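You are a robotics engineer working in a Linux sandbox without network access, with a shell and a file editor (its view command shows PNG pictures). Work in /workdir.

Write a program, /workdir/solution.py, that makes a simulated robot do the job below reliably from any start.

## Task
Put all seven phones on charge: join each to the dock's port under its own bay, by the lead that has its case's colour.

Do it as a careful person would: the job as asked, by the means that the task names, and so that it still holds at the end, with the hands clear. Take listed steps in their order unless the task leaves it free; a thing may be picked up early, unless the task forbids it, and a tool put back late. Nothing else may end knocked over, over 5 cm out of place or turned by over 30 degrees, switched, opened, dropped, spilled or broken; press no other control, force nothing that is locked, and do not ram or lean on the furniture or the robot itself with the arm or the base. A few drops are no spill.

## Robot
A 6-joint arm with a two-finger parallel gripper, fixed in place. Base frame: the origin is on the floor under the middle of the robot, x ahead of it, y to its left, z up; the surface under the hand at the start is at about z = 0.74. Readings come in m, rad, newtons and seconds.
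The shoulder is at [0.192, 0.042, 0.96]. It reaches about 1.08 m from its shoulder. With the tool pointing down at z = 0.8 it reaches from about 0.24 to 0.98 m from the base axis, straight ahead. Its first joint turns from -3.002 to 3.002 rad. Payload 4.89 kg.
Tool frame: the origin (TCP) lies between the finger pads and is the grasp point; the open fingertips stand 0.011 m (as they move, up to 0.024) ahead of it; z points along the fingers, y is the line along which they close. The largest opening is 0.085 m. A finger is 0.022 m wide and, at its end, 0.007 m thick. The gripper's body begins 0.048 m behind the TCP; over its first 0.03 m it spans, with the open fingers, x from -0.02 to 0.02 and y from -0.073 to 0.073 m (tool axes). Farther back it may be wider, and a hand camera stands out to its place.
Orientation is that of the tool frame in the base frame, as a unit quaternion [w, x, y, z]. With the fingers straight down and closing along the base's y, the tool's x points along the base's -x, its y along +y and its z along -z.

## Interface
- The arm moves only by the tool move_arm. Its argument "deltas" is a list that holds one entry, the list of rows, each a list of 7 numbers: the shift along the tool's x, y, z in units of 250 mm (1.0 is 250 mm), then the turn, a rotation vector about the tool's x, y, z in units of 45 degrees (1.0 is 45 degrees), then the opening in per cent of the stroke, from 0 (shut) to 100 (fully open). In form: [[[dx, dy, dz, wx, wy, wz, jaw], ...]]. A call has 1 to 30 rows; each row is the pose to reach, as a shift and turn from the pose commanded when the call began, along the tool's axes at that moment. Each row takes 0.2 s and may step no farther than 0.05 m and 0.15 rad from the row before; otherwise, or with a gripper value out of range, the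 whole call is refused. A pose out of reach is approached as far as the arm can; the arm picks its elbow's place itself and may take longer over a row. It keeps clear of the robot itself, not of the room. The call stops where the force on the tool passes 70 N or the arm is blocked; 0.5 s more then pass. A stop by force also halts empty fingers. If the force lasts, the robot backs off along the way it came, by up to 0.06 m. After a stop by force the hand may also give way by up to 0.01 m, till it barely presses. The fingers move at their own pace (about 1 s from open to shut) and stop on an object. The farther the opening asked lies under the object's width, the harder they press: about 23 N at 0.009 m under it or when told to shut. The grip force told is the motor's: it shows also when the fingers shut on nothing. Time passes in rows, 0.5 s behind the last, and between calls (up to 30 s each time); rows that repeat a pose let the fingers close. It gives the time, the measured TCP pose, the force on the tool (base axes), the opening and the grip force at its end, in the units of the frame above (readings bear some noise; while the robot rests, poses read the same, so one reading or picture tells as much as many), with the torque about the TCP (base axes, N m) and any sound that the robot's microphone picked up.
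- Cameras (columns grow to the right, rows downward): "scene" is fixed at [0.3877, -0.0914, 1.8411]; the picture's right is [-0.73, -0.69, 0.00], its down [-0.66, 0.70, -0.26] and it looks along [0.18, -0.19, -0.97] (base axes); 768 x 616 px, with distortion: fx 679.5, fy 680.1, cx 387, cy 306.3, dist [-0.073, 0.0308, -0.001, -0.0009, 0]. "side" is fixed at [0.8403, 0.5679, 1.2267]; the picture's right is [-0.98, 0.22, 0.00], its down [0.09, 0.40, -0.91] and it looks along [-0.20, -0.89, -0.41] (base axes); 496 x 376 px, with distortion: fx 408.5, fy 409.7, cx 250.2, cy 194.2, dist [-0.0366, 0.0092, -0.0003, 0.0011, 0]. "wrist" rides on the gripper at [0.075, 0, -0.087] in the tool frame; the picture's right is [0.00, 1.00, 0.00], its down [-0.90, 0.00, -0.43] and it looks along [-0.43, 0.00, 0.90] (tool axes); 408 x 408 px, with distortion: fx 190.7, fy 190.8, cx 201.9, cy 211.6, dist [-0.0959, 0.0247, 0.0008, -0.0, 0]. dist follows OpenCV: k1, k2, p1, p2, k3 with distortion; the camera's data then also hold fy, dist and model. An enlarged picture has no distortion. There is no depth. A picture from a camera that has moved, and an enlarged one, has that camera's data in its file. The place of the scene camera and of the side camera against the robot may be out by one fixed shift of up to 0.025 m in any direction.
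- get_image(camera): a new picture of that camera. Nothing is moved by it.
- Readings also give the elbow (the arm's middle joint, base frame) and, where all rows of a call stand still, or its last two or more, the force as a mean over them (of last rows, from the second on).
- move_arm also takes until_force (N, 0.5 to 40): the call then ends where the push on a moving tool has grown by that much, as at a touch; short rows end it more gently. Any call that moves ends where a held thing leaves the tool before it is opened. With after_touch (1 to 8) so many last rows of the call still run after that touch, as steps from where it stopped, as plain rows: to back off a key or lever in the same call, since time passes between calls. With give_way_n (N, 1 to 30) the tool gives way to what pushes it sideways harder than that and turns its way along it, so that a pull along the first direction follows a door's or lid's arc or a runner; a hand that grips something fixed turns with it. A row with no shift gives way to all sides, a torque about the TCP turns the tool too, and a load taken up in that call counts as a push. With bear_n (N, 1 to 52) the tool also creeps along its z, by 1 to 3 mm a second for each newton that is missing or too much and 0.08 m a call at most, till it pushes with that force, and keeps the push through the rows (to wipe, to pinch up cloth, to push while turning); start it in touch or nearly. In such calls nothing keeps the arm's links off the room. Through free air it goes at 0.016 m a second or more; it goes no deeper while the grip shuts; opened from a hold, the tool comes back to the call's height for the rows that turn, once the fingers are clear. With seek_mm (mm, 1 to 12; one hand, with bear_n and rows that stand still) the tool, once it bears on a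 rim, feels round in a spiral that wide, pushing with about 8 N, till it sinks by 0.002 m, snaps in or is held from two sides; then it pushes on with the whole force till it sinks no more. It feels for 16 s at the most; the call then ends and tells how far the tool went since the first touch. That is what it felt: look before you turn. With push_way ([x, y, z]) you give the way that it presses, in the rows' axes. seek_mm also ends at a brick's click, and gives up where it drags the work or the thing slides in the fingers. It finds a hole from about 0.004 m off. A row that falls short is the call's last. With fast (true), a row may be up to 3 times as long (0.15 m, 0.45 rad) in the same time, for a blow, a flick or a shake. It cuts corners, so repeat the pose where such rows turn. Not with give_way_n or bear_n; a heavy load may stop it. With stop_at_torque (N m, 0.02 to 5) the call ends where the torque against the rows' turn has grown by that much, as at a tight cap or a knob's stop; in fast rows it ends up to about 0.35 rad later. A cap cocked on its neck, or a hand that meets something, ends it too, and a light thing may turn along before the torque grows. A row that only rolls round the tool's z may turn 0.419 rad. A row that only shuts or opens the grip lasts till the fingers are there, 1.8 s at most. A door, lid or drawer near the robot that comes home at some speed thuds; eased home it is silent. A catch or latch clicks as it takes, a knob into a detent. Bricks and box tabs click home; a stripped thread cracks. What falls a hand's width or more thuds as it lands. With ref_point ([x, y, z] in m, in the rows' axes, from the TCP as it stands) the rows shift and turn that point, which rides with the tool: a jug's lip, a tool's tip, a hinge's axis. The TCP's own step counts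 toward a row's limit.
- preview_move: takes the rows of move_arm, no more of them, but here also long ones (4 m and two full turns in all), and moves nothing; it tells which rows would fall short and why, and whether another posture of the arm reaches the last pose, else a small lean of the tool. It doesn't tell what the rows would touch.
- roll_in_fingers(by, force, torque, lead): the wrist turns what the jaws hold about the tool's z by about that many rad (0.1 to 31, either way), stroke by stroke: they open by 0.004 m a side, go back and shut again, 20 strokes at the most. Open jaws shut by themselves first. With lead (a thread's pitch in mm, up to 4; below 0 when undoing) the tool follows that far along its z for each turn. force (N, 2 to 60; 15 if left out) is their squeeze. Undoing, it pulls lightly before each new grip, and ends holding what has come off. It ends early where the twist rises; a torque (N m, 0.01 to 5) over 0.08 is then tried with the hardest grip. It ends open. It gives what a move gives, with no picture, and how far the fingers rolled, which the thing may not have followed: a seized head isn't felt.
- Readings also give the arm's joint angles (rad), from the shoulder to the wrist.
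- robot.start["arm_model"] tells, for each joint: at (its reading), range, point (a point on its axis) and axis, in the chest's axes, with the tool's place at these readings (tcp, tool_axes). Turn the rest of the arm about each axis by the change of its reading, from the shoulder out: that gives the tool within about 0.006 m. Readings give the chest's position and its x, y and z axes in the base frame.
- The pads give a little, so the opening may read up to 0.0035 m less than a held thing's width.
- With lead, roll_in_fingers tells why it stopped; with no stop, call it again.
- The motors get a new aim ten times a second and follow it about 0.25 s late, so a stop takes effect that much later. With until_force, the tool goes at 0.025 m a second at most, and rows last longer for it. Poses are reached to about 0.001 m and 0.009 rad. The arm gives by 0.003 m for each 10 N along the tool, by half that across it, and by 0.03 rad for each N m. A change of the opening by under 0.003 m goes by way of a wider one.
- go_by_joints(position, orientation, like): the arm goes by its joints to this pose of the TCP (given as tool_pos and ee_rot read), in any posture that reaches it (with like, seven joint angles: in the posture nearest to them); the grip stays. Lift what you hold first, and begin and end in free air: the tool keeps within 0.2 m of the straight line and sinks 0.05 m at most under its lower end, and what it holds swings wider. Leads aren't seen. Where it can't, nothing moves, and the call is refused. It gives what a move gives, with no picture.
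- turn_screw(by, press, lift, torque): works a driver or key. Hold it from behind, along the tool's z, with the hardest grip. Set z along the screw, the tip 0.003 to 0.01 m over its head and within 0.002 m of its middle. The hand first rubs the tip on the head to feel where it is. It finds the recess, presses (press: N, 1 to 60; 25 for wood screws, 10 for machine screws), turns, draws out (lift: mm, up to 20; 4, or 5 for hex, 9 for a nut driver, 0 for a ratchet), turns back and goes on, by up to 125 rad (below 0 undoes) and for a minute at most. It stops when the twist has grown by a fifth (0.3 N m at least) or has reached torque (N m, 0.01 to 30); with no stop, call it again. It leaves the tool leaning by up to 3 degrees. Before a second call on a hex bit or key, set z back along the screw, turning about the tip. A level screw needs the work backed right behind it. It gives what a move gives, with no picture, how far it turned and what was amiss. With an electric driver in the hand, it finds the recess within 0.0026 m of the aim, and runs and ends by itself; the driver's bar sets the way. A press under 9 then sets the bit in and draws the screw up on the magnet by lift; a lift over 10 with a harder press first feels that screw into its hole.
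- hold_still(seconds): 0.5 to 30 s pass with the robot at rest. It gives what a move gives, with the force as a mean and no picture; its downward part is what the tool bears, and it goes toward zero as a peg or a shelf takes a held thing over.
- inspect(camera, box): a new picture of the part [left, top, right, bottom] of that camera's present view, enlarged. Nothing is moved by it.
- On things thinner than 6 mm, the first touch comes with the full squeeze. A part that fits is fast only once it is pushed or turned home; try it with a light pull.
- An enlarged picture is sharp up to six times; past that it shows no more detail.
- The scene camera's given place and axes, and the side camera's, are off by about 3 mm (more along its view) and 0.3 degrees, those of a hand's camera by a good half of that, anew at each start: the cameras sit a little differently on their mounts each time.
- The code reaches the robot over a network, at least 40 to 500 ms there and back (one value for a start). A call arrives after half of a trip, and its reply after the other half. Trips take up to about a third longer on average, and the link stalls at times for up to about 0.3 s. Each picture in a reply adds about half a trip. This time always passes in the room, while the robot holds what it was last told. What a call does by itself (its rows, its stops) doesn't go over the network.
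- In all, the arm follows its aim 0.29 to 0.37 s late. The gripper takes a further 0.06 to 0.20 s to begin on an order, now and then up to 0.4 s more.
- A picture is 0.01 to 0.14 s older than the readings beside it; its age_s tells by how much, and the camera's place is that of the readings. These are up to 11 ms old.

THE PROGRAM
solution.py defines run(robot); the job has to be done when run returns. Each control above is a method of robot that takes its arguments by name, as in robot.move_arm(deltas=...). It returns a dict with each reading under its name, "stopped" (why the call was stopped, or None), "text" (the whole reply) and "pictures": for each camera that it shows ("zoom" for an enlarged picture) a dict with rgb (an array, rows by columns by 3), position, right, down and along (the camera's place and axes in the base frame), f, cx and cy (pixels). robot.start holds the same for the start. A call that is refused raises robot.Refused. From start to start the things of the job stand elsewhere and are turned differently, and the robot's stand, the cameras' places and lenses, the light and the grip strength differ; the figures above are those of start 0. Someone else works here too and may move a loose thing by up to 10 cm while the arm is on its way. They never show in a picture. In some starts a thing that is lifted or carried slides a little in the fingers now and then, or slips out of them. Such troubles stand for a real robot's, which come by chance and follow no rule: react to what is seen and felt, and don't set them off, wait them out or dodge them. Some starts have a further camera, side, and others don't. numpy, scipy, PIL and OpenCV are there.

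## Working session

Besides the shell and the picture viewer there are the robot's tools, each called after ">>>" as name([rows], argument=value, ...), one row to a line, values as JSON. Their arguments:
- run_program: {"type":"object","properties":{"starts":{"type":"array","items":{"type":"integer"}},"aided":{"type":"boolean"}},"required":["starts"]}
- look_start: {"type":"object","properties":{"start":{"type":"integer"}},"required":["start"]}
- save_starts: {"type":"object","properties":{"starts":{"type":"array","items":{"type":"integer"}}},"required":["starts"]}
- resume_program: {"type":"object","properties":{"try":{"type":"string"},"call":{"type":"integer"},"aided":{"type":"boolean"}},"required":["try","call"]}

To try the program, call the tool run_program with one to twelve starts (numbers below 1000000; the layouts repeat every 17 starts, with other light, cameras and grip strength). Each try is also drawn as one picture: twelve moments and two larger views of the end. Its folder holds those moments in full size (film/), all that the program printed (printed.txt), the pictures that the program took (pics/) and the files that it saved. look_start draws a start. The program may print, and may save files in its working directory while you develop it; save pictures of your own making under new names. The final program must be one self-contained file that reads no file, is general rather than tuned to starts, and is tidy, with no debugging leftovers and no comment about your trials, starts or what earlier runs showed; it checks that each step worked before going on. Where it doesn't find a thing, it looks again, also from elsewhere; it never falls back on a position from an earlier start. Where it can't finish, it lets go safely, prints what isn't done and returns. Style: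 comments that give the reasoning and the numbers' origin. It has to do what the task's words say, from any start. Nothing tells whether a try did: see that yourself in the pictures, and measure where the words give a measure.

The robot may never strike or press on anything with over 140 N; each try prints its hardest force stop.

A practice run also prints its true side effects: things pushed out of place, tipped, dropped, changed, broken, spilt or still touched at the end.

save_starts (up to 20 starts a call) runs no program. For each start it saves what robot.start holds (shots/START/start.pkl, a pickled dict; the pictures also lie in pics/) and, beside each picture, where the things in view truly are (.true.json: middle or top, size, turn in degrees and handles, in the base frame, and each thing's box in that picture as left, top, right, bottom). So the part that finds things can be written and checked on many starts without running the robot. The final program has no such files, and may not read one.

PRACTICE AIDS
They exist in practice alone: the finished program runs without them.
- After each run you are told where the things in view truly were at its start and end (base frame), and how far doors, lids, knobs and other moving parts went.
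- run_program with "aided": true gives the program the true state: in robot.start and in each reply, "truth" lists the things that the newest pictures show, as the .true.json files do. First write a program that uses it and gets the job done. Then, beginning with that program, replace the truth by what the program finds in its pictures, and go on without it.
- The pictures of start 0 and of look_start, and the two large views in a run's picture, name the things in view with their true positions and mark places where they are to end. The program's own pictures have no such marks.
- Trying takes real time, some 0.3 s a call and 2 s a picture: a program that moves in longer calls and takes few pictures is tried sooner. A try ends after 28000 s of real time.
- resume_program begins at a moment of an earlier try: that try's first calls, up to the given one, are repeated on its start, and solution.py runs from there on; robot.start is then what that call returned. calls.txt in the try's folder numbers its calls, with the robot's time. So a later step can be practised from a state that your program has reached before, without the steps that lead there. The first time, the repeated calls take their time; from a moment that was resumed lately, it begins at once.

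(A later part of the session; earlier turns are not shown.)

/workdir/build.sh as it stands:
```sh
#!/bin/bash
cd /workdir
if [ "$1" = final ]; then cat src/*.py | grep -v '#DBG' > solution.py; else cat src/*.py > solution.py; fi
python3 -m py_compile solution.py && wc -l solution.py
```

```bash
cd /workdir; sed -n 311,602p src/e_job.py; cat src/y_debug.py
```

```text
        if lead.bay == bay and not self.in_lane(self.lane(bay), lead):
            return [self.lane(bay)]
        waiting = [b for b in range(BAYS) if not self.seated[b] and b != lead.bay]

        def covers(y, b):
            return -LANE_RIGHT - 0.06 < y - self.lane(b) < LANE_LEFT + 0.055

        def cost(y):
            """About how many further moves this place would cause."""
            return (sum(0.6 + (other.bay < lead.bay) for other in self.in_lane(y, lead))
                    + any(covers(y, b) for b in waiting if b < lead.bay) + 0.5 * abs(y - self.lane(lead.bay)))

        taken = [bay] + [b for b in range(BAYS) if self.seated[b]]
        return sorted((y for y in span(*PARKING, 0.01) if not any(covers(y, b) for b in taken)), key=cost)

    def brush(self, place, yaw):
        """Lay a standing bend flat, by passing the shut fingers over it and down beyond it."""
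        arm, yaw = self.arm, wrap(2 * yaw) / 2
        across = np.array([*place, tip_height(0)]) + np.outer([-0.035, 0.02, 0.055], heading(yaw + np.pi / 2))
        # the loop stands at least 35 mm high; a lying plug is 8 mm
        path = [self.dock * Frame(point + up * UP, hand_axes(yaw)) for point, up in zip(across, (0.026, 0.022, 0.01))]
        note('BRUSH', place * 1000, round(np.degrees(yaw)))  #DBG
        if (all(self.hand_fits(point, yaw, 0) for point in across) and all(map(arm.reaches, path))
                and self.descend(path[0], PINCH_OPENING / 2)):
            arm.move(*[(pose, FEEL) for pose in path[1:]], until_force=5)

    def examine(self, lead):
        """A lead gripped off its middle gets a lasting kink, so first get to see all of it, lying flat."""
        self.examined.add(lead.bay)
        for x in (*OTHER_X, SURVEY_X):
            note('EXAMINE', lead.bay, x, len(lead.path), lead.middle)  #DBG
            if x == SURVEY_X and lead.standing():
                self.brush(*lead.standing())
                self.survey(lead.sides)
            elif x != SURVEY_X and not lead.whole:
                self.survey(lead.sides, x=x)
            lead = self.leads.get(lead.bay, lead)

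    def relay(self, lead, bay):
        """Lift a lead by its bend and lay it down pointing at the dock, wide plug on the right."""
        arm, dock = self.arm, self.dock
        self.examined.clear()
        i, half_turn = next(self.grips(lead), (None, None))
        if i is None:
            return self.survey()
        hang = LEAD_LENGTH / 2 + 0.001 * abs(i - lead.middle) + WIDE.metal      # of the longer side
        clear = 0.03 * UP
        for y in self.places_for(lead, bay):
            laying = self.laying_path(y - self.veer[lead.bay], hang, np.pi / 2 + half_turn)
            if arm.reaches(laying[0].shifted(clear)) and arm.reaches(laying[-1]):
                break
        note('RELAY', lead.bay, 'for', bay, 'from', lead.path[i] * 1000, 'to', round(y * 1000), 'under', [o.bay for o in self.on_top(lead)], len(lead.path), half_turn > 0)  #DBG
        if not self.pinch(lead, i, lead.yaw_at(i) + half_turn):
            self.missed[lead.bay].append(lead.path[i])
            self.let_go(PINCH_OPENING)
            return self.survey()
        self.missed[lead.bay] = []
        # Rising on an arc toward the plugs peels the lead off the table without dragging it
        # through the others; the arc ends well short of the dock.
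        start, ends = arm.aim, lead.path[[0, -1]].mean(0)
        over = dock.out([min(ends[0], -0.10), ends[1], tip_height(0) + hang])
        top = arm.nearest(Frame(over + clear, start.R)) or start.shifted(hang * UP + clear)
        way = top.p - start.p
        arc = [start.shifted(way * [1 - np.cos(a), 1 - np.cos(a), np.sin(a)]) for a in np.radians(span(4, 90, 8.6))]
        before = laying[0].shifted(clear - 0.05 * dock.R[:, 0])
        stopped = (arm.move((arc[0], 0.04), *[(pose, CARRY) for pose in arc[1:]])
                   or arm.move((before, CARRY), (laying[0].shifted(clear), 0.07), rest=3)
                   or arm.move(*[(pose, 0.07) for pose in laying]))
        if stopped and arm.gap > 0.001:
            self.lower()
        self.let_go(PINCH_OPENING)
        if stopped:
            return self.survey()
        self.survey((y - 0.05, y + 0.05), lead.sides)
        laid = self.leads.get(lead.bay)
        if laid and laid.whole and abs(i - lead.middle) < 8:
            wide, small = laid.path[[0, -1], 1] - y
            if wide < small and 0.012 < abs(wide + small) / 2 < 0.05:     # a sound lead lands within 8 mm
                self.veer[lead.bay] = np.clip(self.veer[lead.bay] + (wide + small) / 2, -0.03, 0.03)
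        if lead.bay in self.leads:  #DBG
            l = self.leads[lead.bay]  #DBG
            note('  laid', *[(np.r_[(l.end(k).frame.p[:2] - [0, y]) * 1000, np.degrees(l.end(k).frame.yaw)]).round() for k in (WIDE, SMALL)], len(l.path), ((np.array(l.sides) - y) * 1000).round(), 'v%d' % (1000 * self.veer[l.bay]))  #DBG

    def lower(self):
        """Bring what is held down to the free table, so that it needn't be dropped."""
        arm = self.arm
        place = self.dock.into(arm.aim.p)
        place = self.dock.out([np.clip(place[0] - place[2], self.edge + 0.03, -0.09), place[1], 0.045])
        arm.move((Frame(place, arm.aim.R), FEEL), until_force=5)

    def lay_out(self, bay, afresh):
        """Get this bay's lead lying ready in a clear lane. Returns the lead, or None."""
        moved = [0] * BAYS
        while sum(moved) < 14 and moved[bay] < 6 and self.in_time():
            for x in (SURVEY_X, *OTHER_X):
                if bay not in self.leads:
                    self.survey(x=x)
            lead = self.leads.get(bay)
            if lead is None:
                break
            needed = self.in_lane(self.lane(bay), lead)
            if not needed and self.ready(lead, moved[bay]) and (moved[bay] or not afresh):
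                return lead
            needed = needed or [lead]
            for one in needed:
                needed += [other for other in self.on_top(one) if other not in needed]
            one = min(needed, key=lambda one: 2 * len(self.on_top(one)) + moved[one.bay] + 0.5 * (one is lead))
            if (not one.whole or one.standing()) and one.bay not in self.examined:
                self.examine(one)
            else:
                moved[one.bay] += 1
                self.relay(one, bay)
        return None

    # ---- one plug

    def look_at_plug(self, guess):
        """The plug near this place, if it lies flat and the fingers have room; else None."""
        bay, kind = guess.bay, guess.kind
        near = self.close_up(guess.frame.p, np.clip(guess.frame.yaw, -0.5, 0.5), GRIP_TILT)
        plug = find_plug(near, bay, kind, guess.frame.p, 0.045)
        if plug is None:
            return None
        other = find_plug(near, bay, SMALL if kind is WIDE else WIDE, plug.frame.p, 0.006)
        side = kind.width / 2 + span(0.002, 0.013, 0.001)
        landing = plug.frame.out(grid(kind.grip + span(-0.012, 0.012, 0.001), np.r_[side, -side], 0))
        crowd = (near.at(near.label, landing, order=0, outside=HIDDEN) >= 0).mean()
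        note('  plug', round(plug.score, 2), [other and round(other.score, 2)], plug.frame.p[:2] * 1000, round(np.degrees(plug.frame.yaw)), round(crowd, 3))  #DBG
        # a cable across a finger's place fills 7 % of it
        if crowd > 0.03 or not self.hand_fits(plug.frame.out([kind.grip, 0, 0]), plug.frame.yaw, kind.width + SPARE_OPENING):
            roomiest = self.mouth(bay, WIDE)[1] + BAY_PITCH / 2
            self.dodge[bay] = np.clip(self.dodge[bay] + 0.01 * np.sign(roomiest - plug.frame.p[1]), -0.03, 0.03)
            return None
        # a flat plug scores 0.8 to 0.9, one on its edge under 0.65
        flat = plug.score > max(0.72, other.score - 0.03 if other else 0)
        return plug if flat and abs(wrap(plug.frame.yaw)) < 1.2 else None

    def grasp(self, bay, kind, frame):
        """Take the plug whose body is at this frame. Returns that frame in the tool's, or None."""
        arm, plug = self.arm, self.dock * frame
        seat = self.dock * self.plug_at(bay, kind, kind.metal + 0.005)
        for tilt in GRIP_TILT + np.radians([0, 5, 10, 15]):      # leaning outward adds reach
            tips = np.array([kind.grip - FINGER_TIP * np.sin(tilt), 0, tip_height(tilt) - kind.height / 2])
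            grip = Frame(tips, hand_axes(0, tilt))
            if all(arm.reaches(pose) for pose in (plug * grip, seat * grip, (seat * grip).shifted(0.08 * UP))):
                break
        if not self.descend(plug * grip, kind.width + SPARE_OPENING):
            return None
        arm.move(opening=0, rest=4)
        note('  grip', arm.gap, round(np.degrees(tilt)))  #DBG
        if abs(arm.gap - kind.width) > 0.0015:
            return None
        # the fingers centre and align the plug between them
        return Frame(arm.pose.into(plug.p) * [1, 0, 1], grip.R.T)

    def plug_at(self, bay, kind, depth):
        """A plug's frame when its tip is this deep in its opening."""
        return Frame.level(self.mouth(bay, kind) + [depth - kind.tip, 0, 0], 0)

    def hand_at(self, bay, kind, held, depth):
        return self.dock * self.plug_at(bay, kind, depth) * held.inverse()

    def bring(self, bay, kind, held):
        """Carry the held plug to just before its opening. Returns whether it is still held there."""
        arm, ahead = self.arm, self.hand_at(bay, kind, held, -0.02)
        way = (ahead.p - arm.aim.p) * [1, 1, 0]
        # up first, so that the cable lifts off instead of sweeping the other plug round
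        stopped = arm.move((arm.aim.shifted(0.01 * UP), 0.03), (ahead.shifted(0.004 * UP - 0.6 * way), 0.06),
                           (ahead, 0.05), (self.hand_at(bay, kind, held, -0.008), 0.01))
        return not stopped and arm.gap > kind.width - 0.003

    def push(self, bay, kind, held):
        """Push the held plug home, feeling for the opening if it meets the rim. Returns whether it went in."""
        arm, inward, mouth = self.arm, self.dock.R[:, 0], self.hand_at(bay, kind, held, 0).p
        arm.move((self.hand_at(bay, kind, held, kind.metal + 0.005), 0.005), until_force=14)    # it snaps at 10 N
        note('  push', self.dock.R.T @ (arm.pose.p - mouth) * 1000, self.dock.R.T @ arm.force, arm.heard, arm.gap)  #DBG
        if "snap" not in arm.heard and arm.gap > kind.width - 0.003:
            self.look_in_hand()  #DBG
            arm.move(rest=3, bear_n=16, seek_mm=4, push_way=(arm.aim.R.T @ inward).tolist())
            note('  push', self.dock.R.T @ (arm.pose.p - mouth) * 1000, self.dock.R.T @ arm.force, arm.heard, arm.gap)  #DBG
        return "snap" in arm.heard or (arm.pose.p - mouth) @ inward > kind.metal - 0.001

    def look_in_hand(self):  #DBG
        return self.arm.look(self.arm.pose.out(grid([-0.036, 0.022], [-0.02, 0.02], 0.02)))  #DBG

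    def put_back(self, kind, held, place):
        """Draw the held plug straight back from the dock and set it down at this place."""
        arm = self.arm
        lying = self.dock * Frame.level([place[0], place[1], kind.height / 2], 0) * held.inverse()
        back = np.clip((arm.aim.p - lying.p) @ self.dock.R[:, 0], 0, 0.025)
        arm.move((arm.aim.shifted(-back * self.dock.R[:, 0]), 0.01))
        arm.move((lying.shifted(0.012 * UP), FEEL), (lying, 0.008), until_force=5)

    def grasp_seated(self, bay, kind):
        return self.grasp(bay, kind, self.plug_at(bay, kind, kind.metal - self.seated[bay][kind]))

    def plug_in(self, guess):
        """Seat the plug that lies about here. Returns whether it is seen to be home."""
        bay, kind = guess.bay, guess.kind
        for _ in range(3):
            note('PLUG', bay, kind.name, guess.frame.p[:2] * 1000)  #DBG
            if kind in self.seated[bay]:
                # a plug that slid back in the fingers is only part way in, and needs a fresh grip
                held = self.grasp_seated(bay, kind)
                if held:
                    self.push(bay, kind, held)
            else:
                plug = self.look_at_plug(guess)
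                if plug is None:
                    break
                held = self.grasp(bay, kind, plug.frame)
                if held and not (self.bring(bay, kind, held) and self.push(bay, kind, held)) and self.arm.gap > 0.002:
                    self.put_back(kind, held, plug.frame.p)
            self.let_go(kind.width + SPARE_OPENING)
            self.check(bay)
            if self.seated[bay].get(kind, np.inf) < SNUG:
                break
        return self.home(bay, [kind])

    def unplug(self, bay):
        """Undo a half-done bay; the small plug goes first, as it stands in the hand's way to the wide one."""
        for kind, aside in ((SMALL, 0.03), (WIDE, -0.03)):
            if kind in self.seated[bay] and (kind is SMALL or SMALL not in self.seated[bay]):
                note('UNPLUG', bay, kind.name)  #DBG
                held = self.grasp_seated(bay, kind)
                if held:
                    self.put_back(kind, held, [-0.085, self.lane(bay) + aside])
                self.let_go(kind.width + SPARE_OPENING)
                self.check(bay)

    # ---- all of it

    def in_time(self):
        if STATE['calls'] > 760: return False  #DBG
        return self.arm.reply["clock"] - self.arm.robot.start["clock"] < PATIENCE

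    def charge(self, bay):
        """Connect one phone, starting over from a freshly laid lead if a step goes wrong."""
        if bay + 1 < BAYS and self.seated[bay + 1]:
            self.dodge[bay] = 0.018     # the next phone's cable hangs over the lane's right side
        for attempt in range(5):
            if self.home(bay) or not self.in_time():
                return
            self.unplug(bay)
            if self.seated[bay]:
                continue
            if attempt:
                self.survey()
            lead = self.lay_out(bay, afresh=attempt > 0)
            if lead is None:
                return
            wide, small = lead.end(WIDE), lead.end(SMALL)
            # the cable hands about a third of the wide plug's way on to the small one
            small.frame.p += [-0.35 * wide.frame.p[0], 0.018, 0]
            if self.plug_in(wide):
                self.plug_in(small)

    def run(self):
        """Returns what isn't done."""
        if not self.learn_dock():
            return ["the dock wasn't found, so no phone is connected"]
        for _ in range(3):
            self.survey()
            for bay in range(BAYS):
                self.charge(bay)
            # later work may have pulled an earlier plug
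            note('FINAL')  #DBG
            for bay in reversed(range(BAYS)):
                self.check(bay)
            if all(self.home(bay) for bay in range(BAYS)) or not self.in_time():
                break
        return [f"phone {bay + 1} from the left isn't connected" for bay in range(BAYS) if not self.home(bay)]

    def withdraw(self):
        arm = self.arm
        if arm.opening == 0:
            self.lower()
            self.let_go(arm.gap + SPARE_OPENING)
        clear = arm.aim.shifted(max(0.0, TABLE_GUESS + 0.25 - arm.aim.p[2]) * UP)
        arm.move((arm.nearest(clear) or clear, CARRY))


def run(robot):
    job = Job(robot)
    import time; t0 = time.time()  #DBG
    try:
        undone = job.run()
    except robot.Refused as refusal:
        undone = [f"the robot refused a move ({refusal}), and the job is unfinished"]
    job.withdraw()
    print("Not done: " + "; ".join(undone) if undone else "All seven phones are connected.")
    print(round(time.time() - t0), round(time.process_time()), STATE)  #DBG
PAL=np.array([[0,170,0],[255,140,0],[150,60,220],[255,255,255],[230,0,0],[40,90,255],[240,220,0],[30,30,30],[110,110,110]],np.uint8)  #DBG
def keep(m,plugs=(),lines=(),k=1,name='map'):  #DBG
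    im=cv2.resize(PAL[m.label],None,fx=k,fy=k,interpolation=cv2.INTER_NEAREST)  #DBG
    def px(P): return np.round((((np.asarray(P)[...,:2]-m.low)/m.step+.5)*k-.5)[...,::-1]*16).astype(np.int32)  #DBG
    for p in plugs:  #DBG
        L,W=p.kind.length/2,p.kind.width/2  #DBG
        cv2.polylines(im,[px(p.frame.out([[-L,-W,0],[L,-W,0],[p.kind.tip,0,0],[L,W,0],[-L,W,0]]))],True,(0,255,255) if p.kind is WIDE else (255,0,255),1,cv2.LINE_AA,4)  #DBG
    for l in lines: cv2.polylines(im,[px(l)],False,(0,0,0),1,cv2.LINE_AA,4)  #DBG
    cv2.imwrite('%s_%03d.png'%(name,STATE['calls']),im[::-1,::-1,::-1])  #DBG
```

```bash
cd /workdir; ./build.sh; rm -rf src_018; cp -r src src_018
```

```text
1399 solution.py
```

>>> run_program(starts=[53,47,48,39,42,43,50,38,52,40,41,44])

```text
start 53: the program ran to its end; ended at 2243 s after 781 calls; force stops 0; side effects: none; picture: runs/018_start53/film.png
truly, at the start (base frame, m): green charging lead middle [0.611, -0.112, 0.742]; green wide plug middle [0.632, -0.213, 0.744], turned -156.0 degrees; green small plug middle [0.672, -0.195, 0.743], turned -156.0 degrees; orange charging lead middle [0.77, -0.077, 0.742]; orange wide plug middle [0.865, -0.117, 0.744], turned -101.0 degrees; orange small plug middle [0.873, -0.074, 0.743], turned -101.0 degrees; purple charging lead middle [0.679, -0.166, 0.742]; purple wide plug middle [0.71, -0.261, 0.744], turned -105.0 degrees; purple small plug middle [0.721, -0.218, 0.743], turned -105.0 degrees; white charging lead middle [0.473, -0.289, 0.742]; white wide plug middle [0.564, -0.338, 0.744], turned -106.0 degrees; white small plug middle [0.576, -0.295, 0.743], turned -106.0 degrees; red charging lead middle [0.604, -0.248, 0.742]; red wide plug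 middle [0.63, -0.348, 0.744], turned -153.0 degrees; red small plug middle [0.669, -0.328, 0.743], turned -153.0 degrees; blue charging lead middle [0.374, -0.623, 0.742]
truly, at the end (base frame, m): green charging lead middle [0.806, -0.095, 0.764]; green wide plug middle [0.862, -0.178, 0.764], turned -135.0 degrees; green small plug middle [0.882, -0.156, 0.799], turned -135.0 degrees; orange charging lead middle [0.744, -0.157, 0.764]; orange wide plug middle [0.8, -0.24, 0.764], turned -135.0 degrees; orange small plug middle [0.82, -0.217, 0.799], turned -135.0 degrees; purple charging lead middle [0.693, -0.19, 0.749]; purple wide plug middle [0.738, -0.302, 0.764], turned -135.0 degrees; purple small plug middle [0.754, -0.197, 0.743], turned -77.0 degrees; white charging lead middle [0.62, -0.282, 0.764]; white wide plug middle [0.675, -0.365, 0.764], turned -135.0 degrees; white small plug middle [0.695, -0.342, 0.799], turned -135.0 degrees; red charging lead middle [0.557, -0.344, 0.764]; red wide plug middle [0.614, -0.427, 0.764], turned -135.0 degrees; red small plug middle [0.633, -0.405, 0.799], turned -135.0 degrees; blue charging lead middle [0.495, -0.405, 0.765]
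Not done: phone 3 from the left isn't connected
3211 119 {'calls': 781}

start 47: the program ran to its end; ended at 920 s after 350 calls; force stops 0; side effects: none; picture: runs/018_start47/film.png
truly, at the start (base frame, m): green charging lead middle [0.676, -0.219, 0.742]; green wide plug middle [0.745, -0.295, 0.744], turned -125.0 degrees; green small plug middle [0.77, -0.259, 0.743], turned -125.0 degrees; orange charging lead middle [0.887, -0.019, 0.742]; orange wide plug middle [0.909, -0.12, 0.744], turned -155.0 degrees; orange small plug middle [0.949, -0.102, 0.743], turned -155.0 degrees; purple charging lead middle [0.709, -0.093, 0.742]; purple wide plug middle [0.754, -0.186, 0.744], turned -142.0 degrees; purple small plug middle [0.788, -0.159, 0.743], turned -142.0 degrees; white charging lead middle [0.516, -0.304, 0.742]; white wide plug middle [0.571, -0.392, 0.744], turned -136.0 degrees; white small plug middle [0.602, -0.361, 0.743], turned -136.0 degrees; red charging lead middle [0.61, -0.307, 0.742]; red wide plug middle [0.681, -0.381, 0.744], turned -124.0 degrees; red small plug middle [0.706, -0.345, 0.743], turned -124.0 degrees; blue charging lead middle [0.411, -0.501, 0.742]
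truly, at the end (base frame, m): green charging lead middle [0.842, -0.13, 0.764]; green wide plug middle [0.898, -0.213, 0.764], turned -135.0 degrees; green small plug middle [0.918, -0.19, 0.799], turned -135.0 degrees; orange charging lead middle [0.78, -0.191, 0.765]; orange wide plug middle [0.836, -0.275, 0.764], turned -135.0 degrees; orange small plug middle [0.856, -0.252, 0.799], turned -135.0 degrees; purple charging lead middle [0.718, -0.254, 0.765]; purple wide plug middle [0.773, -0.337, 0.764], turned -135.0 degrees; purple small plug middle [0.794, -0.315, 0.799], turned -135.0 degrees; white charging lead middle [0.655, -0.317, 0.764]; white wide plug middle [0.711, -0.399, 0.764], turned -135.0 degrees; white small plug middle [0.731, -0.377, 0.799], turned -135.0 degrees; red charging lead middle [0.592, -0.379, 0.764]; red wide plug middle [0.649, -0.462, 0.764], turned -135.0 degrees; red small plug middle [0.669, -0.439, 0.799], turned -135.0 degrees; blue charging lead middle [0.532, -0.44, 0.764]
All seven phones are connected.
1423 55 {'calls': 350}

start 48: the program ran to its end; ended at 1142 s after 434 calls; force stops 0; side effects: none; picture: runs/018_start48/film.png
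truly, at the start (base frame, m): green charging lead middle [0.639, -0.155, 0.742]; green wide plug middle [0.687, -0.246, 0.744], turned -140.0 degrees; green small plug middle [0.721, -0.217, 0.743], turned -140.0 degrees; orange charging lead middle [0.708, 0.006, 0.742]; orange wide plug middle [0.773, -0.075, 0.744], turned -129.0 degrees; orange small plug middle [0.8, -0.041, 0.743], turned -129.0 degrees; purple charging lead middle [0.528, -0.105, 0.74]; purple wide plug middle [0.603, -0.181, 0.744], turned -125.0 degrees; purple small plug middle [0.619, -0.142, 0.744], turned -128.0 degrees; white charging lead middle [0.532, -0.301, 0.743]; white wide plug middle [0.582, -0.392, 0.744], turned -142.0 degrees; white small plug middle [0.613, -0.363, 0.744], turned -140.0 degrees; red charging lead middle [0.569, -0.273, 0.743]; red wide plug middle [0.648, -0.338, 0.744], turned -118.0 degrees; red small plug middle [0.67, -0.3, 0.743], turned -118.0 degrees; blue charging lead middle [0.365, -0.284, 0.742]
truly, at the end (base frame, m): green charging lead middle [0.807, -0.095, 0.764]; green wide plug middle [0.862, -0.177, 0.764], turned -135.0 degrees; green small plug middle [0.883, -0.155, 0.799], turned -135.0 degrees; orange charging lead middle [0.745, -0.156, 0.764]; orange wide plug middle [0.8, -0.24, 0.764], turned -135.0 degrees; orange small plug middle [0.82, -0.217, 0.799], turned -135.0 degrees; purple charging lead middle [0.68, -0.222, 0.764]; purple wide plug middle [0.738, -0.302, 0.764], turned -135.0 degrees; purple small plug middle [0.758, -0.279, 0.799], turned -135.0 degrees; white charging lead middle [0.62, -0.282, 0.764]; white wide plug middle [0.676, -0.364, 0.764], turned -135.0 degrees; white small plug middle [0.696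, -0.342, 0.799], turned -135.0 degrees; red charging lead middle [0.557, -0.344, 0.764]; red wide plug middle [0.614, -0.427, 0.764], turned -135.0 degrees; red small plug middle [0.634, -0.404, 0.799], turned -135.0 degrees; blue charging lead middle [0.495, -0.406, 0.765]
All seven phones are connected.
1689 70 {'calls': 434}

start 39: the program ran to its end; ended at 923 s after 351 calls; force stops 0; side effects: none; picture: runs/018_start39/film.png
truly, at the start (base frame, m): green charging lead middle [0.554, -0.104, 0.743]; green wide plug middle [0.565, -0.209, 0.744], turned -167.0 degrees; green small plug middle [0.592, -0.194, 0.744], turned -171.0 degrees; orange charging lead middle [0.811, -0.037, 0.742]; orange wide plug middle [0.88, -0.114, 0.744], turned -126.0 degrees; orange small plug middle [0.906, -0.078, 0.743], turned -126.0 degrees; purple charging lead middle [0.621, -0.139, 0.744]; purple wide plug middle [0.655, -0.236, 0.744], turned -151.0 degrees; purple small plug middle [0.693, -0.214, 0.743], turned -149.0 degrees; white charging lead middle [0.468, -0.295, 0.742]; white wide plug middle [0.497, -0.394, 0.744], turned -151.0 degrees; white small plug middle [0.536, -0.372, 0.743], turned -151.0 degrees; red charging lead middle [0.518, -0.213, 0.742]; red wide plug middle [0.578, -0.286, 0.744], turned -143.0 degrees; red small plug middle [0.613, -0.259, 0.743], turned -143.0 degrees; blue charging lead middle [0.317, -0.476, 0.742]
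truly, at the end (base frame, m): green charging lead middle [0.737, -0.094, 0.764]; green wide plug middle [0.792, -0.177, 0.764], turned -135.0 degrees; green small plug middle [0.812, -0.155, 0.799], turned -135.0 degrees; orange charging lead middle [0.673, -0.157, 0.765]; orange wide plug middle [0.729, -0.24, 0.764], turned -135.0 degrees; orange small plug middle [0.749, -0.218, 0.799], turned -135.0 degrees; purple charging lead middle [0.608, -0.223, 0.765]; purple wide plug middle [0.667, -0.302, 0.764], turned -135.0 degrees; purple small plug middle [0.687, -0.28, 0.799], turned -135.0 degrees; white charging lead middle [0.55, -0.281, 0.763]; white wide plug middle [0.605, -0.364, 0.763], turned -135.0 degrees; white small plug middle [0.625, -0.342, 0.799], turned -135.0 degrees; red charging lead middle [0.471, -0.368, 0.765]; red wide plug middle [0.543, -0.427, 0.764], turned -135.0 degrees; red small plug middle [0.563, -0.404, 0.799], turned -135.0 degrees; blue charging lead middle [0.425, -0.405, 0.765]
All seven phones are connected.
1427 56 {'calls': 351}

start 42: the program ran to its end; ended at 1252 s after 415 calls; force stops 0; side effects: none; picture: runs/018_start42/film.png
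truly, at the start (base frame, m): green charging lead middle [0.685, -0.202, 0.742]; green wide plug middle [0.757, -0.276, 0.744], turned -123.0 degrees; green small plug middle [0.781, -0.239, 0.743], turned -123.0 degrees; orange charging lead middle [0.927, -0.097, 0.742]; orange wide plug middle [1.015, -0.152, 0.744], turned -110.0 degrees; orange small plug middle [1.029, -0.111, 0.743], turned -110.0 degrees; purple charging lead middle [0.749, -0.093, 0.742]; purple wide plug middle [0.802, -0.182, 0.744], turned -137.0 degrees; purple small plug middle [0.834, -0.152, 0.743], turned -137.0 degrees; white charging lead middle [0.517, -0.29, 0.742]; white wide plug middle [0.588, -0.365, 0.744], turned -124.0 degrees; white small plug middle [0.612, -0.328, 0.743], turned -124.0 degrees; red charging lead middle [0.617, -0.293, 0.742]; red wide plug middle [0.68, -0.377, 0.744], turned -125.0 degrees; red small plug middle [0.706, -0.341, 0.743], turned -125.0 degrees; blue charging lead middle [0.392, -0.499, 0.742]
truly, at the end (base frame, m): green charging lead middle [0.842, -0.13, 0.764]; green wide plug middle [0.898, -0.213, 0.764], turned -135.0 degrees; green small plug middle [0.918, -0.191, 0.799], turned -135.0 degrees; orange charging lead middle [0.779, -0.192, 0.765]; orange wide plug middle [0.835, -0.275, 0.764], turned -135.0 degrees; orange small plug middle [0.855, -0.253, 0.799], turned -135.0 degrees; purple charging lead middle [0.717, -0.254, 0.764]; purple wide plug middle [0.773, -0.338, 0.764], turned -135.0 degrees; purple small plug middle [0.793, -0.315, 0.799], turned -135.0 degrees; white charging lead middle [0.655, -0.317, 0.764]; white wide plug middle [0.711, -0.4, 0.764], turned -135.0 degrees; white small plug middle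 [0.731, -0.378, 0.799], turned -135.0 degrees; red charging lead middle [0.601, -0.373, 0.764]; red wide plug middle [0.649, -0.462, 0.764], turned -135.0 degrees; red small plug middle [0.669, -0.44, 0.799], turned -135.0 degrees; blue charging lead middle [0.531, -0.44, 0.764]
All seven phones are connected.
1683 65 {'calls': 415}

start 43: the program ran to its end; ended at 1022 s after 418 calls; force stops 0; side effects: none; picture: runs/018_start43/film.png
truly, at the start (base frame, m): green charging lead middle [0.336, -0.389, 0.742]; green wide plug middle [0.41, -0.46, 0.744], turned -121.0 degrees; green small plug middle [0.433, -0.422, 0.743], turned -121.0 degrees; orange charging lead middle [0.696, -0.267, 0.742]; orange wide plug middle [0.717, -0.369, 0.744], turned -156.0 degrees; orange small plug middle [0.757, -0.351, 0.743], turned -156.0 degrees; purple charging lead middle [0.475, -0.369, 0.742]; purple wide plug middle [0.54, -0.449, 0.744], turned -128.0 degrees; purple small plug middle [0.567, -0.414, 0.743], turned -128.0 degrees; white charging lead middle [0.285, -0.491, 0.743]; white wide plug middle [0.305, -0.593, 0.744], turned -156.0 degrees; white small plug middle [0.344, -0.574, 0.743], turned -157.0 degrees; red charging lead middle [0.282, -0.46, 0.744]; red wide plug middle [0.362, -0.526, 0.744], turned -116.0 degrees; red small plug middle [0.382, -0.487, 0.743], turned -121.0 degrees; blue charging lead middle [0.09, -0.781, 0.742]
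truly, at the end (base frame, m): green charging lead middle [0.559, -0.342, 0.764]; green wide plug middle [0.615, -0.425, 0.764], turned -135.0 degrees; green small plug middle [0.635, -0.403, 0.799], turned -135.0 degrees; orange charging lead middle [0.498, -0.403, 0.764]; orange wide plug middle [0.553, -0.487, 0.764], turned -135.0 degrees; orange small plug middle [0.573, -0.465, 0.799], turned -135.0 degrees; purple charging lead middle [0.436, -0.466, 0.764]; purple wide plug middle [0.49, -0.55, 0.764], turned -135.0 degrees; purple small plug middle [0.51, -0.528, 0.799], turned -135.0 degrees; white charging lead middle [0.373, -0.528, 0.764]; white wide plug middle [0.428, -0.612, 0.764], turned -135.0 degrees; white small plug middle [0.448, -0.59, 0.799], turned -135.0 degrees; red charging lead middle [0.309, -0.592, 0.764]; red wide plug middle [0.366, -0.674, 0.764], turned -135.0 degrees; red small plug middle [0.386, -0.652, 0.799], turned -135.0 degrees; blue charging lead middle [0.248, -0.653, 0.765]
All seven phones are connected.
1632 67 {'calls': 418}

start 50: the program ran to its end; ended at 899 s after 357 calls; force stops 0; side effects: none; picture: runs/018_start50/film.png
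truly, at the start (base frame, m): green charging lead middle [0.563, -0.164, 0.742]; green wide plug middle [0.579, -0.262, 0.744], turned -167.0 degrees; green small plug middle [0.621, -0.252, 0.743], turned -167.0 degrees; orange charging lead middle [0.649, -0.034, 0.742]; orange wide plug middle [0.71, -0.118, 0.744], turned -132.0 degrees; orange small plug middle [0.739, -0.085, 0.743], turned -132.0 degrees; purple charging lead middle [0.581, -0.088, 0.742]; purple wide plug middle [0.612, -0.187, 0.744], turned -150.0 degrees; purple small plug middle [0.65, -0.165, 0.743], turned -150.0 degrees; white charging lead middle [0.413, -0.325, 0.743]; white wide plug middle [0.46, -0.418, 0.744], turned -141.0 degrees; white small plug middle [0.493, -0.388, 0.743], turned -143.0 degrees; red charging lead middle [0.404, -0.266, 0.743]; red wide plug middle [0.484, -0.33, 0.744], turned -116.0 degrees; red small plug middle [0.504, -0.293, 0.743], turned -117.0 degrees; blue charging lead middle [0.3, -0.48, 0.742]
truly, at the end (base frame, m): green charging lead middle [0.69, -0.142, 0.764]; green wide plug middle [0.756, -0.213, 0.764], turned -135.0 degrees; green small plug middle [0.776, -0.191, 0.799], turned -135.0 degrees; orange charging lead middle [0.638, -0.191, 0.764]; orange wide plug middle [0.694, -0.275, 0.764], turned -135.0 degrees; orange small plug middle [0.714, -0.253, 0.799], turned -135.0 degrees; purple charging lead middle [0.577, -0.253, 0.764]; purple wide plug middle [0.632, -0.337, 0.764], turned -135.0 degrees; purple small plug middle [0.652, -0.315, 0.799], turned -135.0 degrees; white charging lead middle [0.514, -0.317, 0.764]; white wide plug middle [0.57, -0.4, 0.764], turned -135.0 degrees; white small plug middle [0.59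, -0.377, 0.799], turned -135.0 degrees; red charging lead middle [0.45, -0.38, 0.764]; red wide plug middle [0.507, -0.462, 0.764], turned -135.0 degrees; red small plug middle [0.528, -0.44, 0.799], turned -135.0 degrees; blue charging lead middle [0.389, -0.441, 0.765]
All seven phones are connected.
1401 59 {'calls': 357}

start 38: the program ran to its end; ended at 943 s after 351 calls; force stops 0; side effects: none; picture: runs/018_start38/film.png
truly, at the start (base frame, m): green charging lead middle [0.619, -0.219, 0.742]; green wide plug middle [0.675, -0.308, 0.744], turned -139.0 degrees; green small plug middle [0.704, -0.276, 0.743], turned -135.0 degrees; orange charging lead middle [0.731, -0.108, 0.742]; orange wide plug middle [0.821, -0.159, 0.744], turned -107.0 degrees; orange small plug middle [0.834, -0.116, 0.743], turned -107.0 degrees; purple charging lead middle [0.647, -0.204, 0.744]; purple wide plug middle [0.755, -0.242, 0.744], turned -103.0 degrees; purple small plug middle [0.739, -0.177, 0.743], turned -95.0 degrees; white charging lead middle [0.46, -0.338, 0.742]; white wide plug middle [0.533, -0.411, 0.744], turned -123.0 degrees; white small plug middle [0.557, -0.374, 0.743], turned -123.0 degrees; red charging lead middle [0.512, -0.231, 0.742]; red wide plug middle [0.591, -0.298, 0.744], turned -118.0 degrees; red small plug middle [0.611, -0.259, 0.743], turned -118.0 degrees; blue charging lead middle [0.338, -0.557, 0.742]
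truly, at the end (base frame, m): green charging lead middle [0.771, -0.13, 0.764]; green wide plug middle [0.827, -0.213, 0.764], turned -135.0 degrees; green small plug middle [0.847, -0.19, 0.799], turned -135.0 degrees; orange charging lead middle [0.709, -0.191, 0.765]; orange wide plug middle [0.765, -0.275, 0.764], turned -135.0 degrees; orange small plug middle [0.785, -0.253, 0.799], turned -135.0 degrees; purple charging lead middle [0.649, -0.252, 0.765]; purple wide plug middle [0.703, -0.338, 0.764], turned -135.0 degrees; purple small plug middle [0.723, -0.315, 0.799], turned -135.0 degrees; white charging lead middle [0.584, -0.317, 0.764]; white wide plug middle [0.641, -0.4, 0.764], turned -135.0 degrees; white small plug middle [0.66, -0.377, 0.799], turned -135.0 degrees; red charging lead middle [0.522, -0.378, 0.764]; red wide plug middle [0.578, -0.462, 0.764], turned -135.0 degrees; red small plug middle [0.598, -0.439, 0.799], turned -135.0 degrees; blue charging lead middle [0.46, -0.44, 0.765]
All seven phones are connected.
1341 57 {'calls': 351}

start 52: the program ran to its end; ended at 986 s after 360 calls; force stops 0; side effects: none; picture: runs/018_start52/film.png
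truly, at the start (base frame, m): green charging lead middle [0.498, -0.152, 0.742]; green wide plug middle [0.556, -0.237, 0.744], turned -133.0 degrees; green small plug middle [0.586, -0.205, 0.743], turned -133.0 degrees; orange charging lead middle [0.595, -0.017, 0.743]; orange wide plug middle [0.685, -0.068, 0.744], turned -107.0 degrees; orange small plug middle [0.699, -0.025, 0.743], turned -107.0 degrees; purple charging lead middle [0.593, -0.06, 0.743]; purple wide plug middle [0.615, -0.16, 0.744], turned -154.0 degrees; purple small plug middle [0.655, -0.142, 0.743], turned -154.0 degrees; white charging lead middle [0.338, -0.298, 0.742]; white wide plug middle [0.41, -0.373, 0.744], turned -124.0 degrees; white small plug middle [0.434, -0.336, 0.743], turned -124.0 degrees; red charging lead middle [0.434, -0.259, 0.742]; red wide plug middle [0.505, -0.334, 0.744], turned -124.0 degrees; red small plug middle [0.529, -0.298, 0.743], turned -124.0 degrees; blue charging lead middle [0.207, -0.428, 0.742]
truly, at the end (base frame, m): green charging lead middle [0.665, -0.095, 0.764]; green wide plug middle [0.721, -0.178, 0.764], turned -135.0 degrees; green small plug middle [0.741, -0.156, 0.799], turned -135.0 degrees; orange charging lead middle [0.602, -0.157, 0.765]; orange wide plug middle [0.659, -0.24, 0.764], turned -135.0 degrees; orange small plug middle [0.679, -0.218, 0.799], turned -135.0 degrees; purple charging lead middle [0.539, -0.221, 0.764]; purple wide plug middle [0.596, -0.302, 0.764], turned -135.0 degrees; purple small plug middle [0.616, -0.28, 0.799], turned -135.0 degrees; white charging lead middle [0.478, -0.282, 0.765]; white wide plug middle [0.534, -0.365, 0.764], turned -135.0 degrees; white small plug middle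 [0.554, -0.342, 0.799], turned -135.0 degrees; red charging lead middle [0.416, -0.344, 0.765]; red wide plug middle [0.472, -0.427, 0.764], turned -135.0 degrees; red small plug middle [0.492, -0.404, 0.799], turned -135.0 degrees; blue charging lead middle [0.354, -0.406, 0.764]
All seven phones are connected.
1477 55 {'calls': 360}

start 40: the program ran to its end; ended at 1122 s after 447 calls; force stops 0; side effects: none; picture: runs/018_start40/film.png
truly, at the start (base frame, m): green charging lead middle [0.652, -0.14, 0.742]; green wide plug middle [0.68, -0.242, 0.744], turned -153.0 degrees; green small plug middle [0.716, -0.216, 0.743], turned -154.0 degrees; orange charging lead middle [0.731, -0.001, 0.742]; orange wide plug middle [0.809, -0.069, 0.744], turned -119.0 degrees; orange small plug middle [0.83, -0.03, 0.743], turned -119.0 degrees; purple charging lead middle [0.667, -0.06, 0.742]; purple wide plug middle [0.715, -0.147, 0.744], turned -138.0 degrees; purple small plug middle [0.746, -0.129, 0.743], turned -138.0 degrees; white charging lead middle [0.501, -0.212, 0.743]; white wide plug middle [0.543, -0.307, 0.745], turned -145.0 degrees; white small plug middle [0.578, -0.28, 0.743], turned -143.0 degrees; red charging lead middle [0.541, -0.301, 0.743]; red wide plug middle [0.615, -0.374, 0.744], turned -124.0 degrees; red small plug middle [0.637, -0.336, 0.743], turned -125.0 degrees; blue charging lead middle [0.299, -0.459, 0.742]
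truly, at the end (base frame, m): green charging lead middle [0.807, -0.094, 0.764]; green wide plug middle [0.863, -0.177, 0.764], turned -135.0 degrees; green small plug middle [0.883, -0.155, 0.799], turned -135.0 degrees; orange charging lead middle [0.744, -0.156, 0.765]; orange wide plug middle [0.8, -0.24, 0.764], turned -135.0 degrees; orange small plug middle [0.82, -0.217, 0.799], turned -135.0 degrees; purple charging lead middle [0.683, -0.218, 0.765]; purple wide plug middle [0.738, -0.302, 0.764], turned -135.0 degrees; purple small plug middle [0.758, -0.279, 0.799], turned -135.0 degrees; white charging lead middle [0.619, -0.282, 0.765]; white wide plug middle [0.676, -0.364, 0.764], turned -135.0 degrees; white small plug middle [0.696, -0.342, 0.799], turned -135.0 degrees; red charging lead middle [0.558, -0.343, 0.764]; red wide plug middle [0.614, -0.426, 0.764], turned -135.0 degrees; red small plug middle [0.634, -0.404, 0.799], turned -135.0 degrees; blue charging lead middle [0.496, -0.405, 0.765]
All seven phones are connected.
1647 70 {'calls': 447}

start 41: the program ran to its end; ended at 895 s after 357 calls; force stops 0; side effects: none; picture: runs/018_start41/film.png
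truly, at the start (base frame, m): green charging lead middle [0.689, -0.186, 0.742]; green wide plug middle [0.749, -0.27, 0.744], turned -132.0 degrees; green small plug middle [0.779, -0.237, 0.743], turned -132.0 degrees; orange charging lead middle [0.821, -0.058, 0.743]; orange wide plug middle [0.911, -0.11, 0.744], turned -107.0 degrees; orange small plug middle [0.923, -0.067, 0.743], turned -110.0 degrees; purple charging lead middle [0.774, -0.048, 0.744]; purple wide plug middle [0.785, -0.15, 0.744], turned -161.0 degrees; purple small plug middle [0.826, -0.138, 0.744], turned -161.0 degrees; white charging lead middle [0.574, -0.336, 0.742]; white wide plug middle [0.622, -0.429, 0.744], turned -139.0 degrees; white small plug middle [0.655, -0.399, 0.743], turned -139.0 degrees; red charging lead middle [0.571, -0.233, 0.742]; red wide plug middle [0.624, -0.322, 0.744], turned -137.0 degrees; red small plug middle [0.656, -0.291, 0.743], turned -137.0 degrees; blue charging lead middle [0.424, -0.489, 0.742]
truly, at the end (base frame, m): green charging lead middle [0.842, -0.129, 0.764]; green wide plug middle [0.898, -0.213, 0.764], turned -135.0 degrees; green small plug middle [0.918, -0.19, 0.799], turned -135.0 degrees; orange charging lead middle [0.78, -0.191, 0.765]; orange wide plug middle [0.836, -0.275, 0.764], turned -135.0 degrees; orange small plug middle [0.856, -0.252, 0.799], turned -135.0 degrees; purple charging lead middle [0.717, -0.254, 0.764]; purple wide plug middle [0.773, -0.337, 0.764], turned -135.0 degrees; purple small plug middle [0.793, -0.315, 0.799], turned -135.0 degrees; white charging lead middle [0.655, -0.317, 0.764]; white wide plug middle [0.711, -0.399, 0.764], turned -135.0 degrees; white small plug middle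 [0.731, -0.377, 0.799], turned -135.0 degrees; red charging lead middle [0.593, -0.379, 0.764]; red wide plug middle [0.649, -0.462, 0.764], turned -135.0 degrees; red small plug middle [0.669, -0.439, 0.799], turned -135.0 degrees; blue charging lead middle [0.531, -0.44, 0.765]
All seven phones are connected.
1425 60 {'calls': 357}

start 44: the program ran to its end; ended at 1084 s after 429 calls; force stops 0; side effects: none; picture: runs/018_start44/film.png
truly, at the start (base frame, m): green charging lead middle [0.618, -0.124, 0.742]; green wide plug middle [0.657, -0.22, 0.744], turned -146.0 degrees; green small plug middle [0.693, -0.195, 0.743], turned -146.0 degrees; orange charging lead middle [0.7, 0.002, 0.742]; orange wide plug middle [0.78, -0.063, 0.744], turned -117.0 degrees; orange small plug middle [0.8, -0.023, 0.743], turned -117.0 degrees; purple charging lead middle [0.741, -0.106, 0.742]; purple wide plug middle [0.833, -0.154, 0.744], turned -105.0 degrees; purple small plug middle [0.844, -0.111, 0.743], turned -105.0 degrees; white charging lead middle [0.475, -0.251, 0.743]; white wide plug middle [0.557, -0.314, 0.744], turned -115.0 degrees; white small plug middle [0.575, -0.274, 0.744], turned -116.0 degrees; red charging lead middle [0.55, -0.256, 0.742]; red wide plug middle [0.623, -0.329, 0.744], turned -122.0 degrees; red small plug middle [0.647, -0.292, 0.743], turned -122.0 degrees; blue charging lead middle [0.368, -0.408, 0.743]
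truly, at the end (base frame, m): green charging lead middle [0.806, -0.095, 0.764]; green wide plug middle [0.862, -0.178, 0.764], turned -135.0 degrees; green small plug middle [0.883, -0.155, 0.799], turned -135.0 degrees; orange charging lead middle [0.745, -0.156, 0.765]; orange wide plug middle [0.8, -0.24, 0.764], turned -135.0 degrees; orange small plug middle [0.82, -0.218, 0.799], turned -135.0 degrees; purple charging lead middle [0.682, -0.219, 0.765]; purple wide plug middle [0.738, -0.302, 0.764], turned -135.0 degrees; purple small plug middle [0.758, -0.28, 0.799], turned -135.0 degrees; white charging lead middle [0.619, -0.282, 0.764]; white wide plug middle [0.675, -0.365, 0.764], turned -135.0 degrees; white small plug middle [0.695, -0.342, 0.799], turned -135.0 degrees; red charging lead middle [0.557, -0.344, 0.765]; red wide plug middle [0.613, -0.427, 0.764], turned -135.0 degrees; red small plug middle [0.634, -0.404, 0.799], turned -135.0 degrees; blue charging lead middle [0.495, -0.407, 0.764]
All seven phones are connected.
1625 71 {'calls': 429}
```

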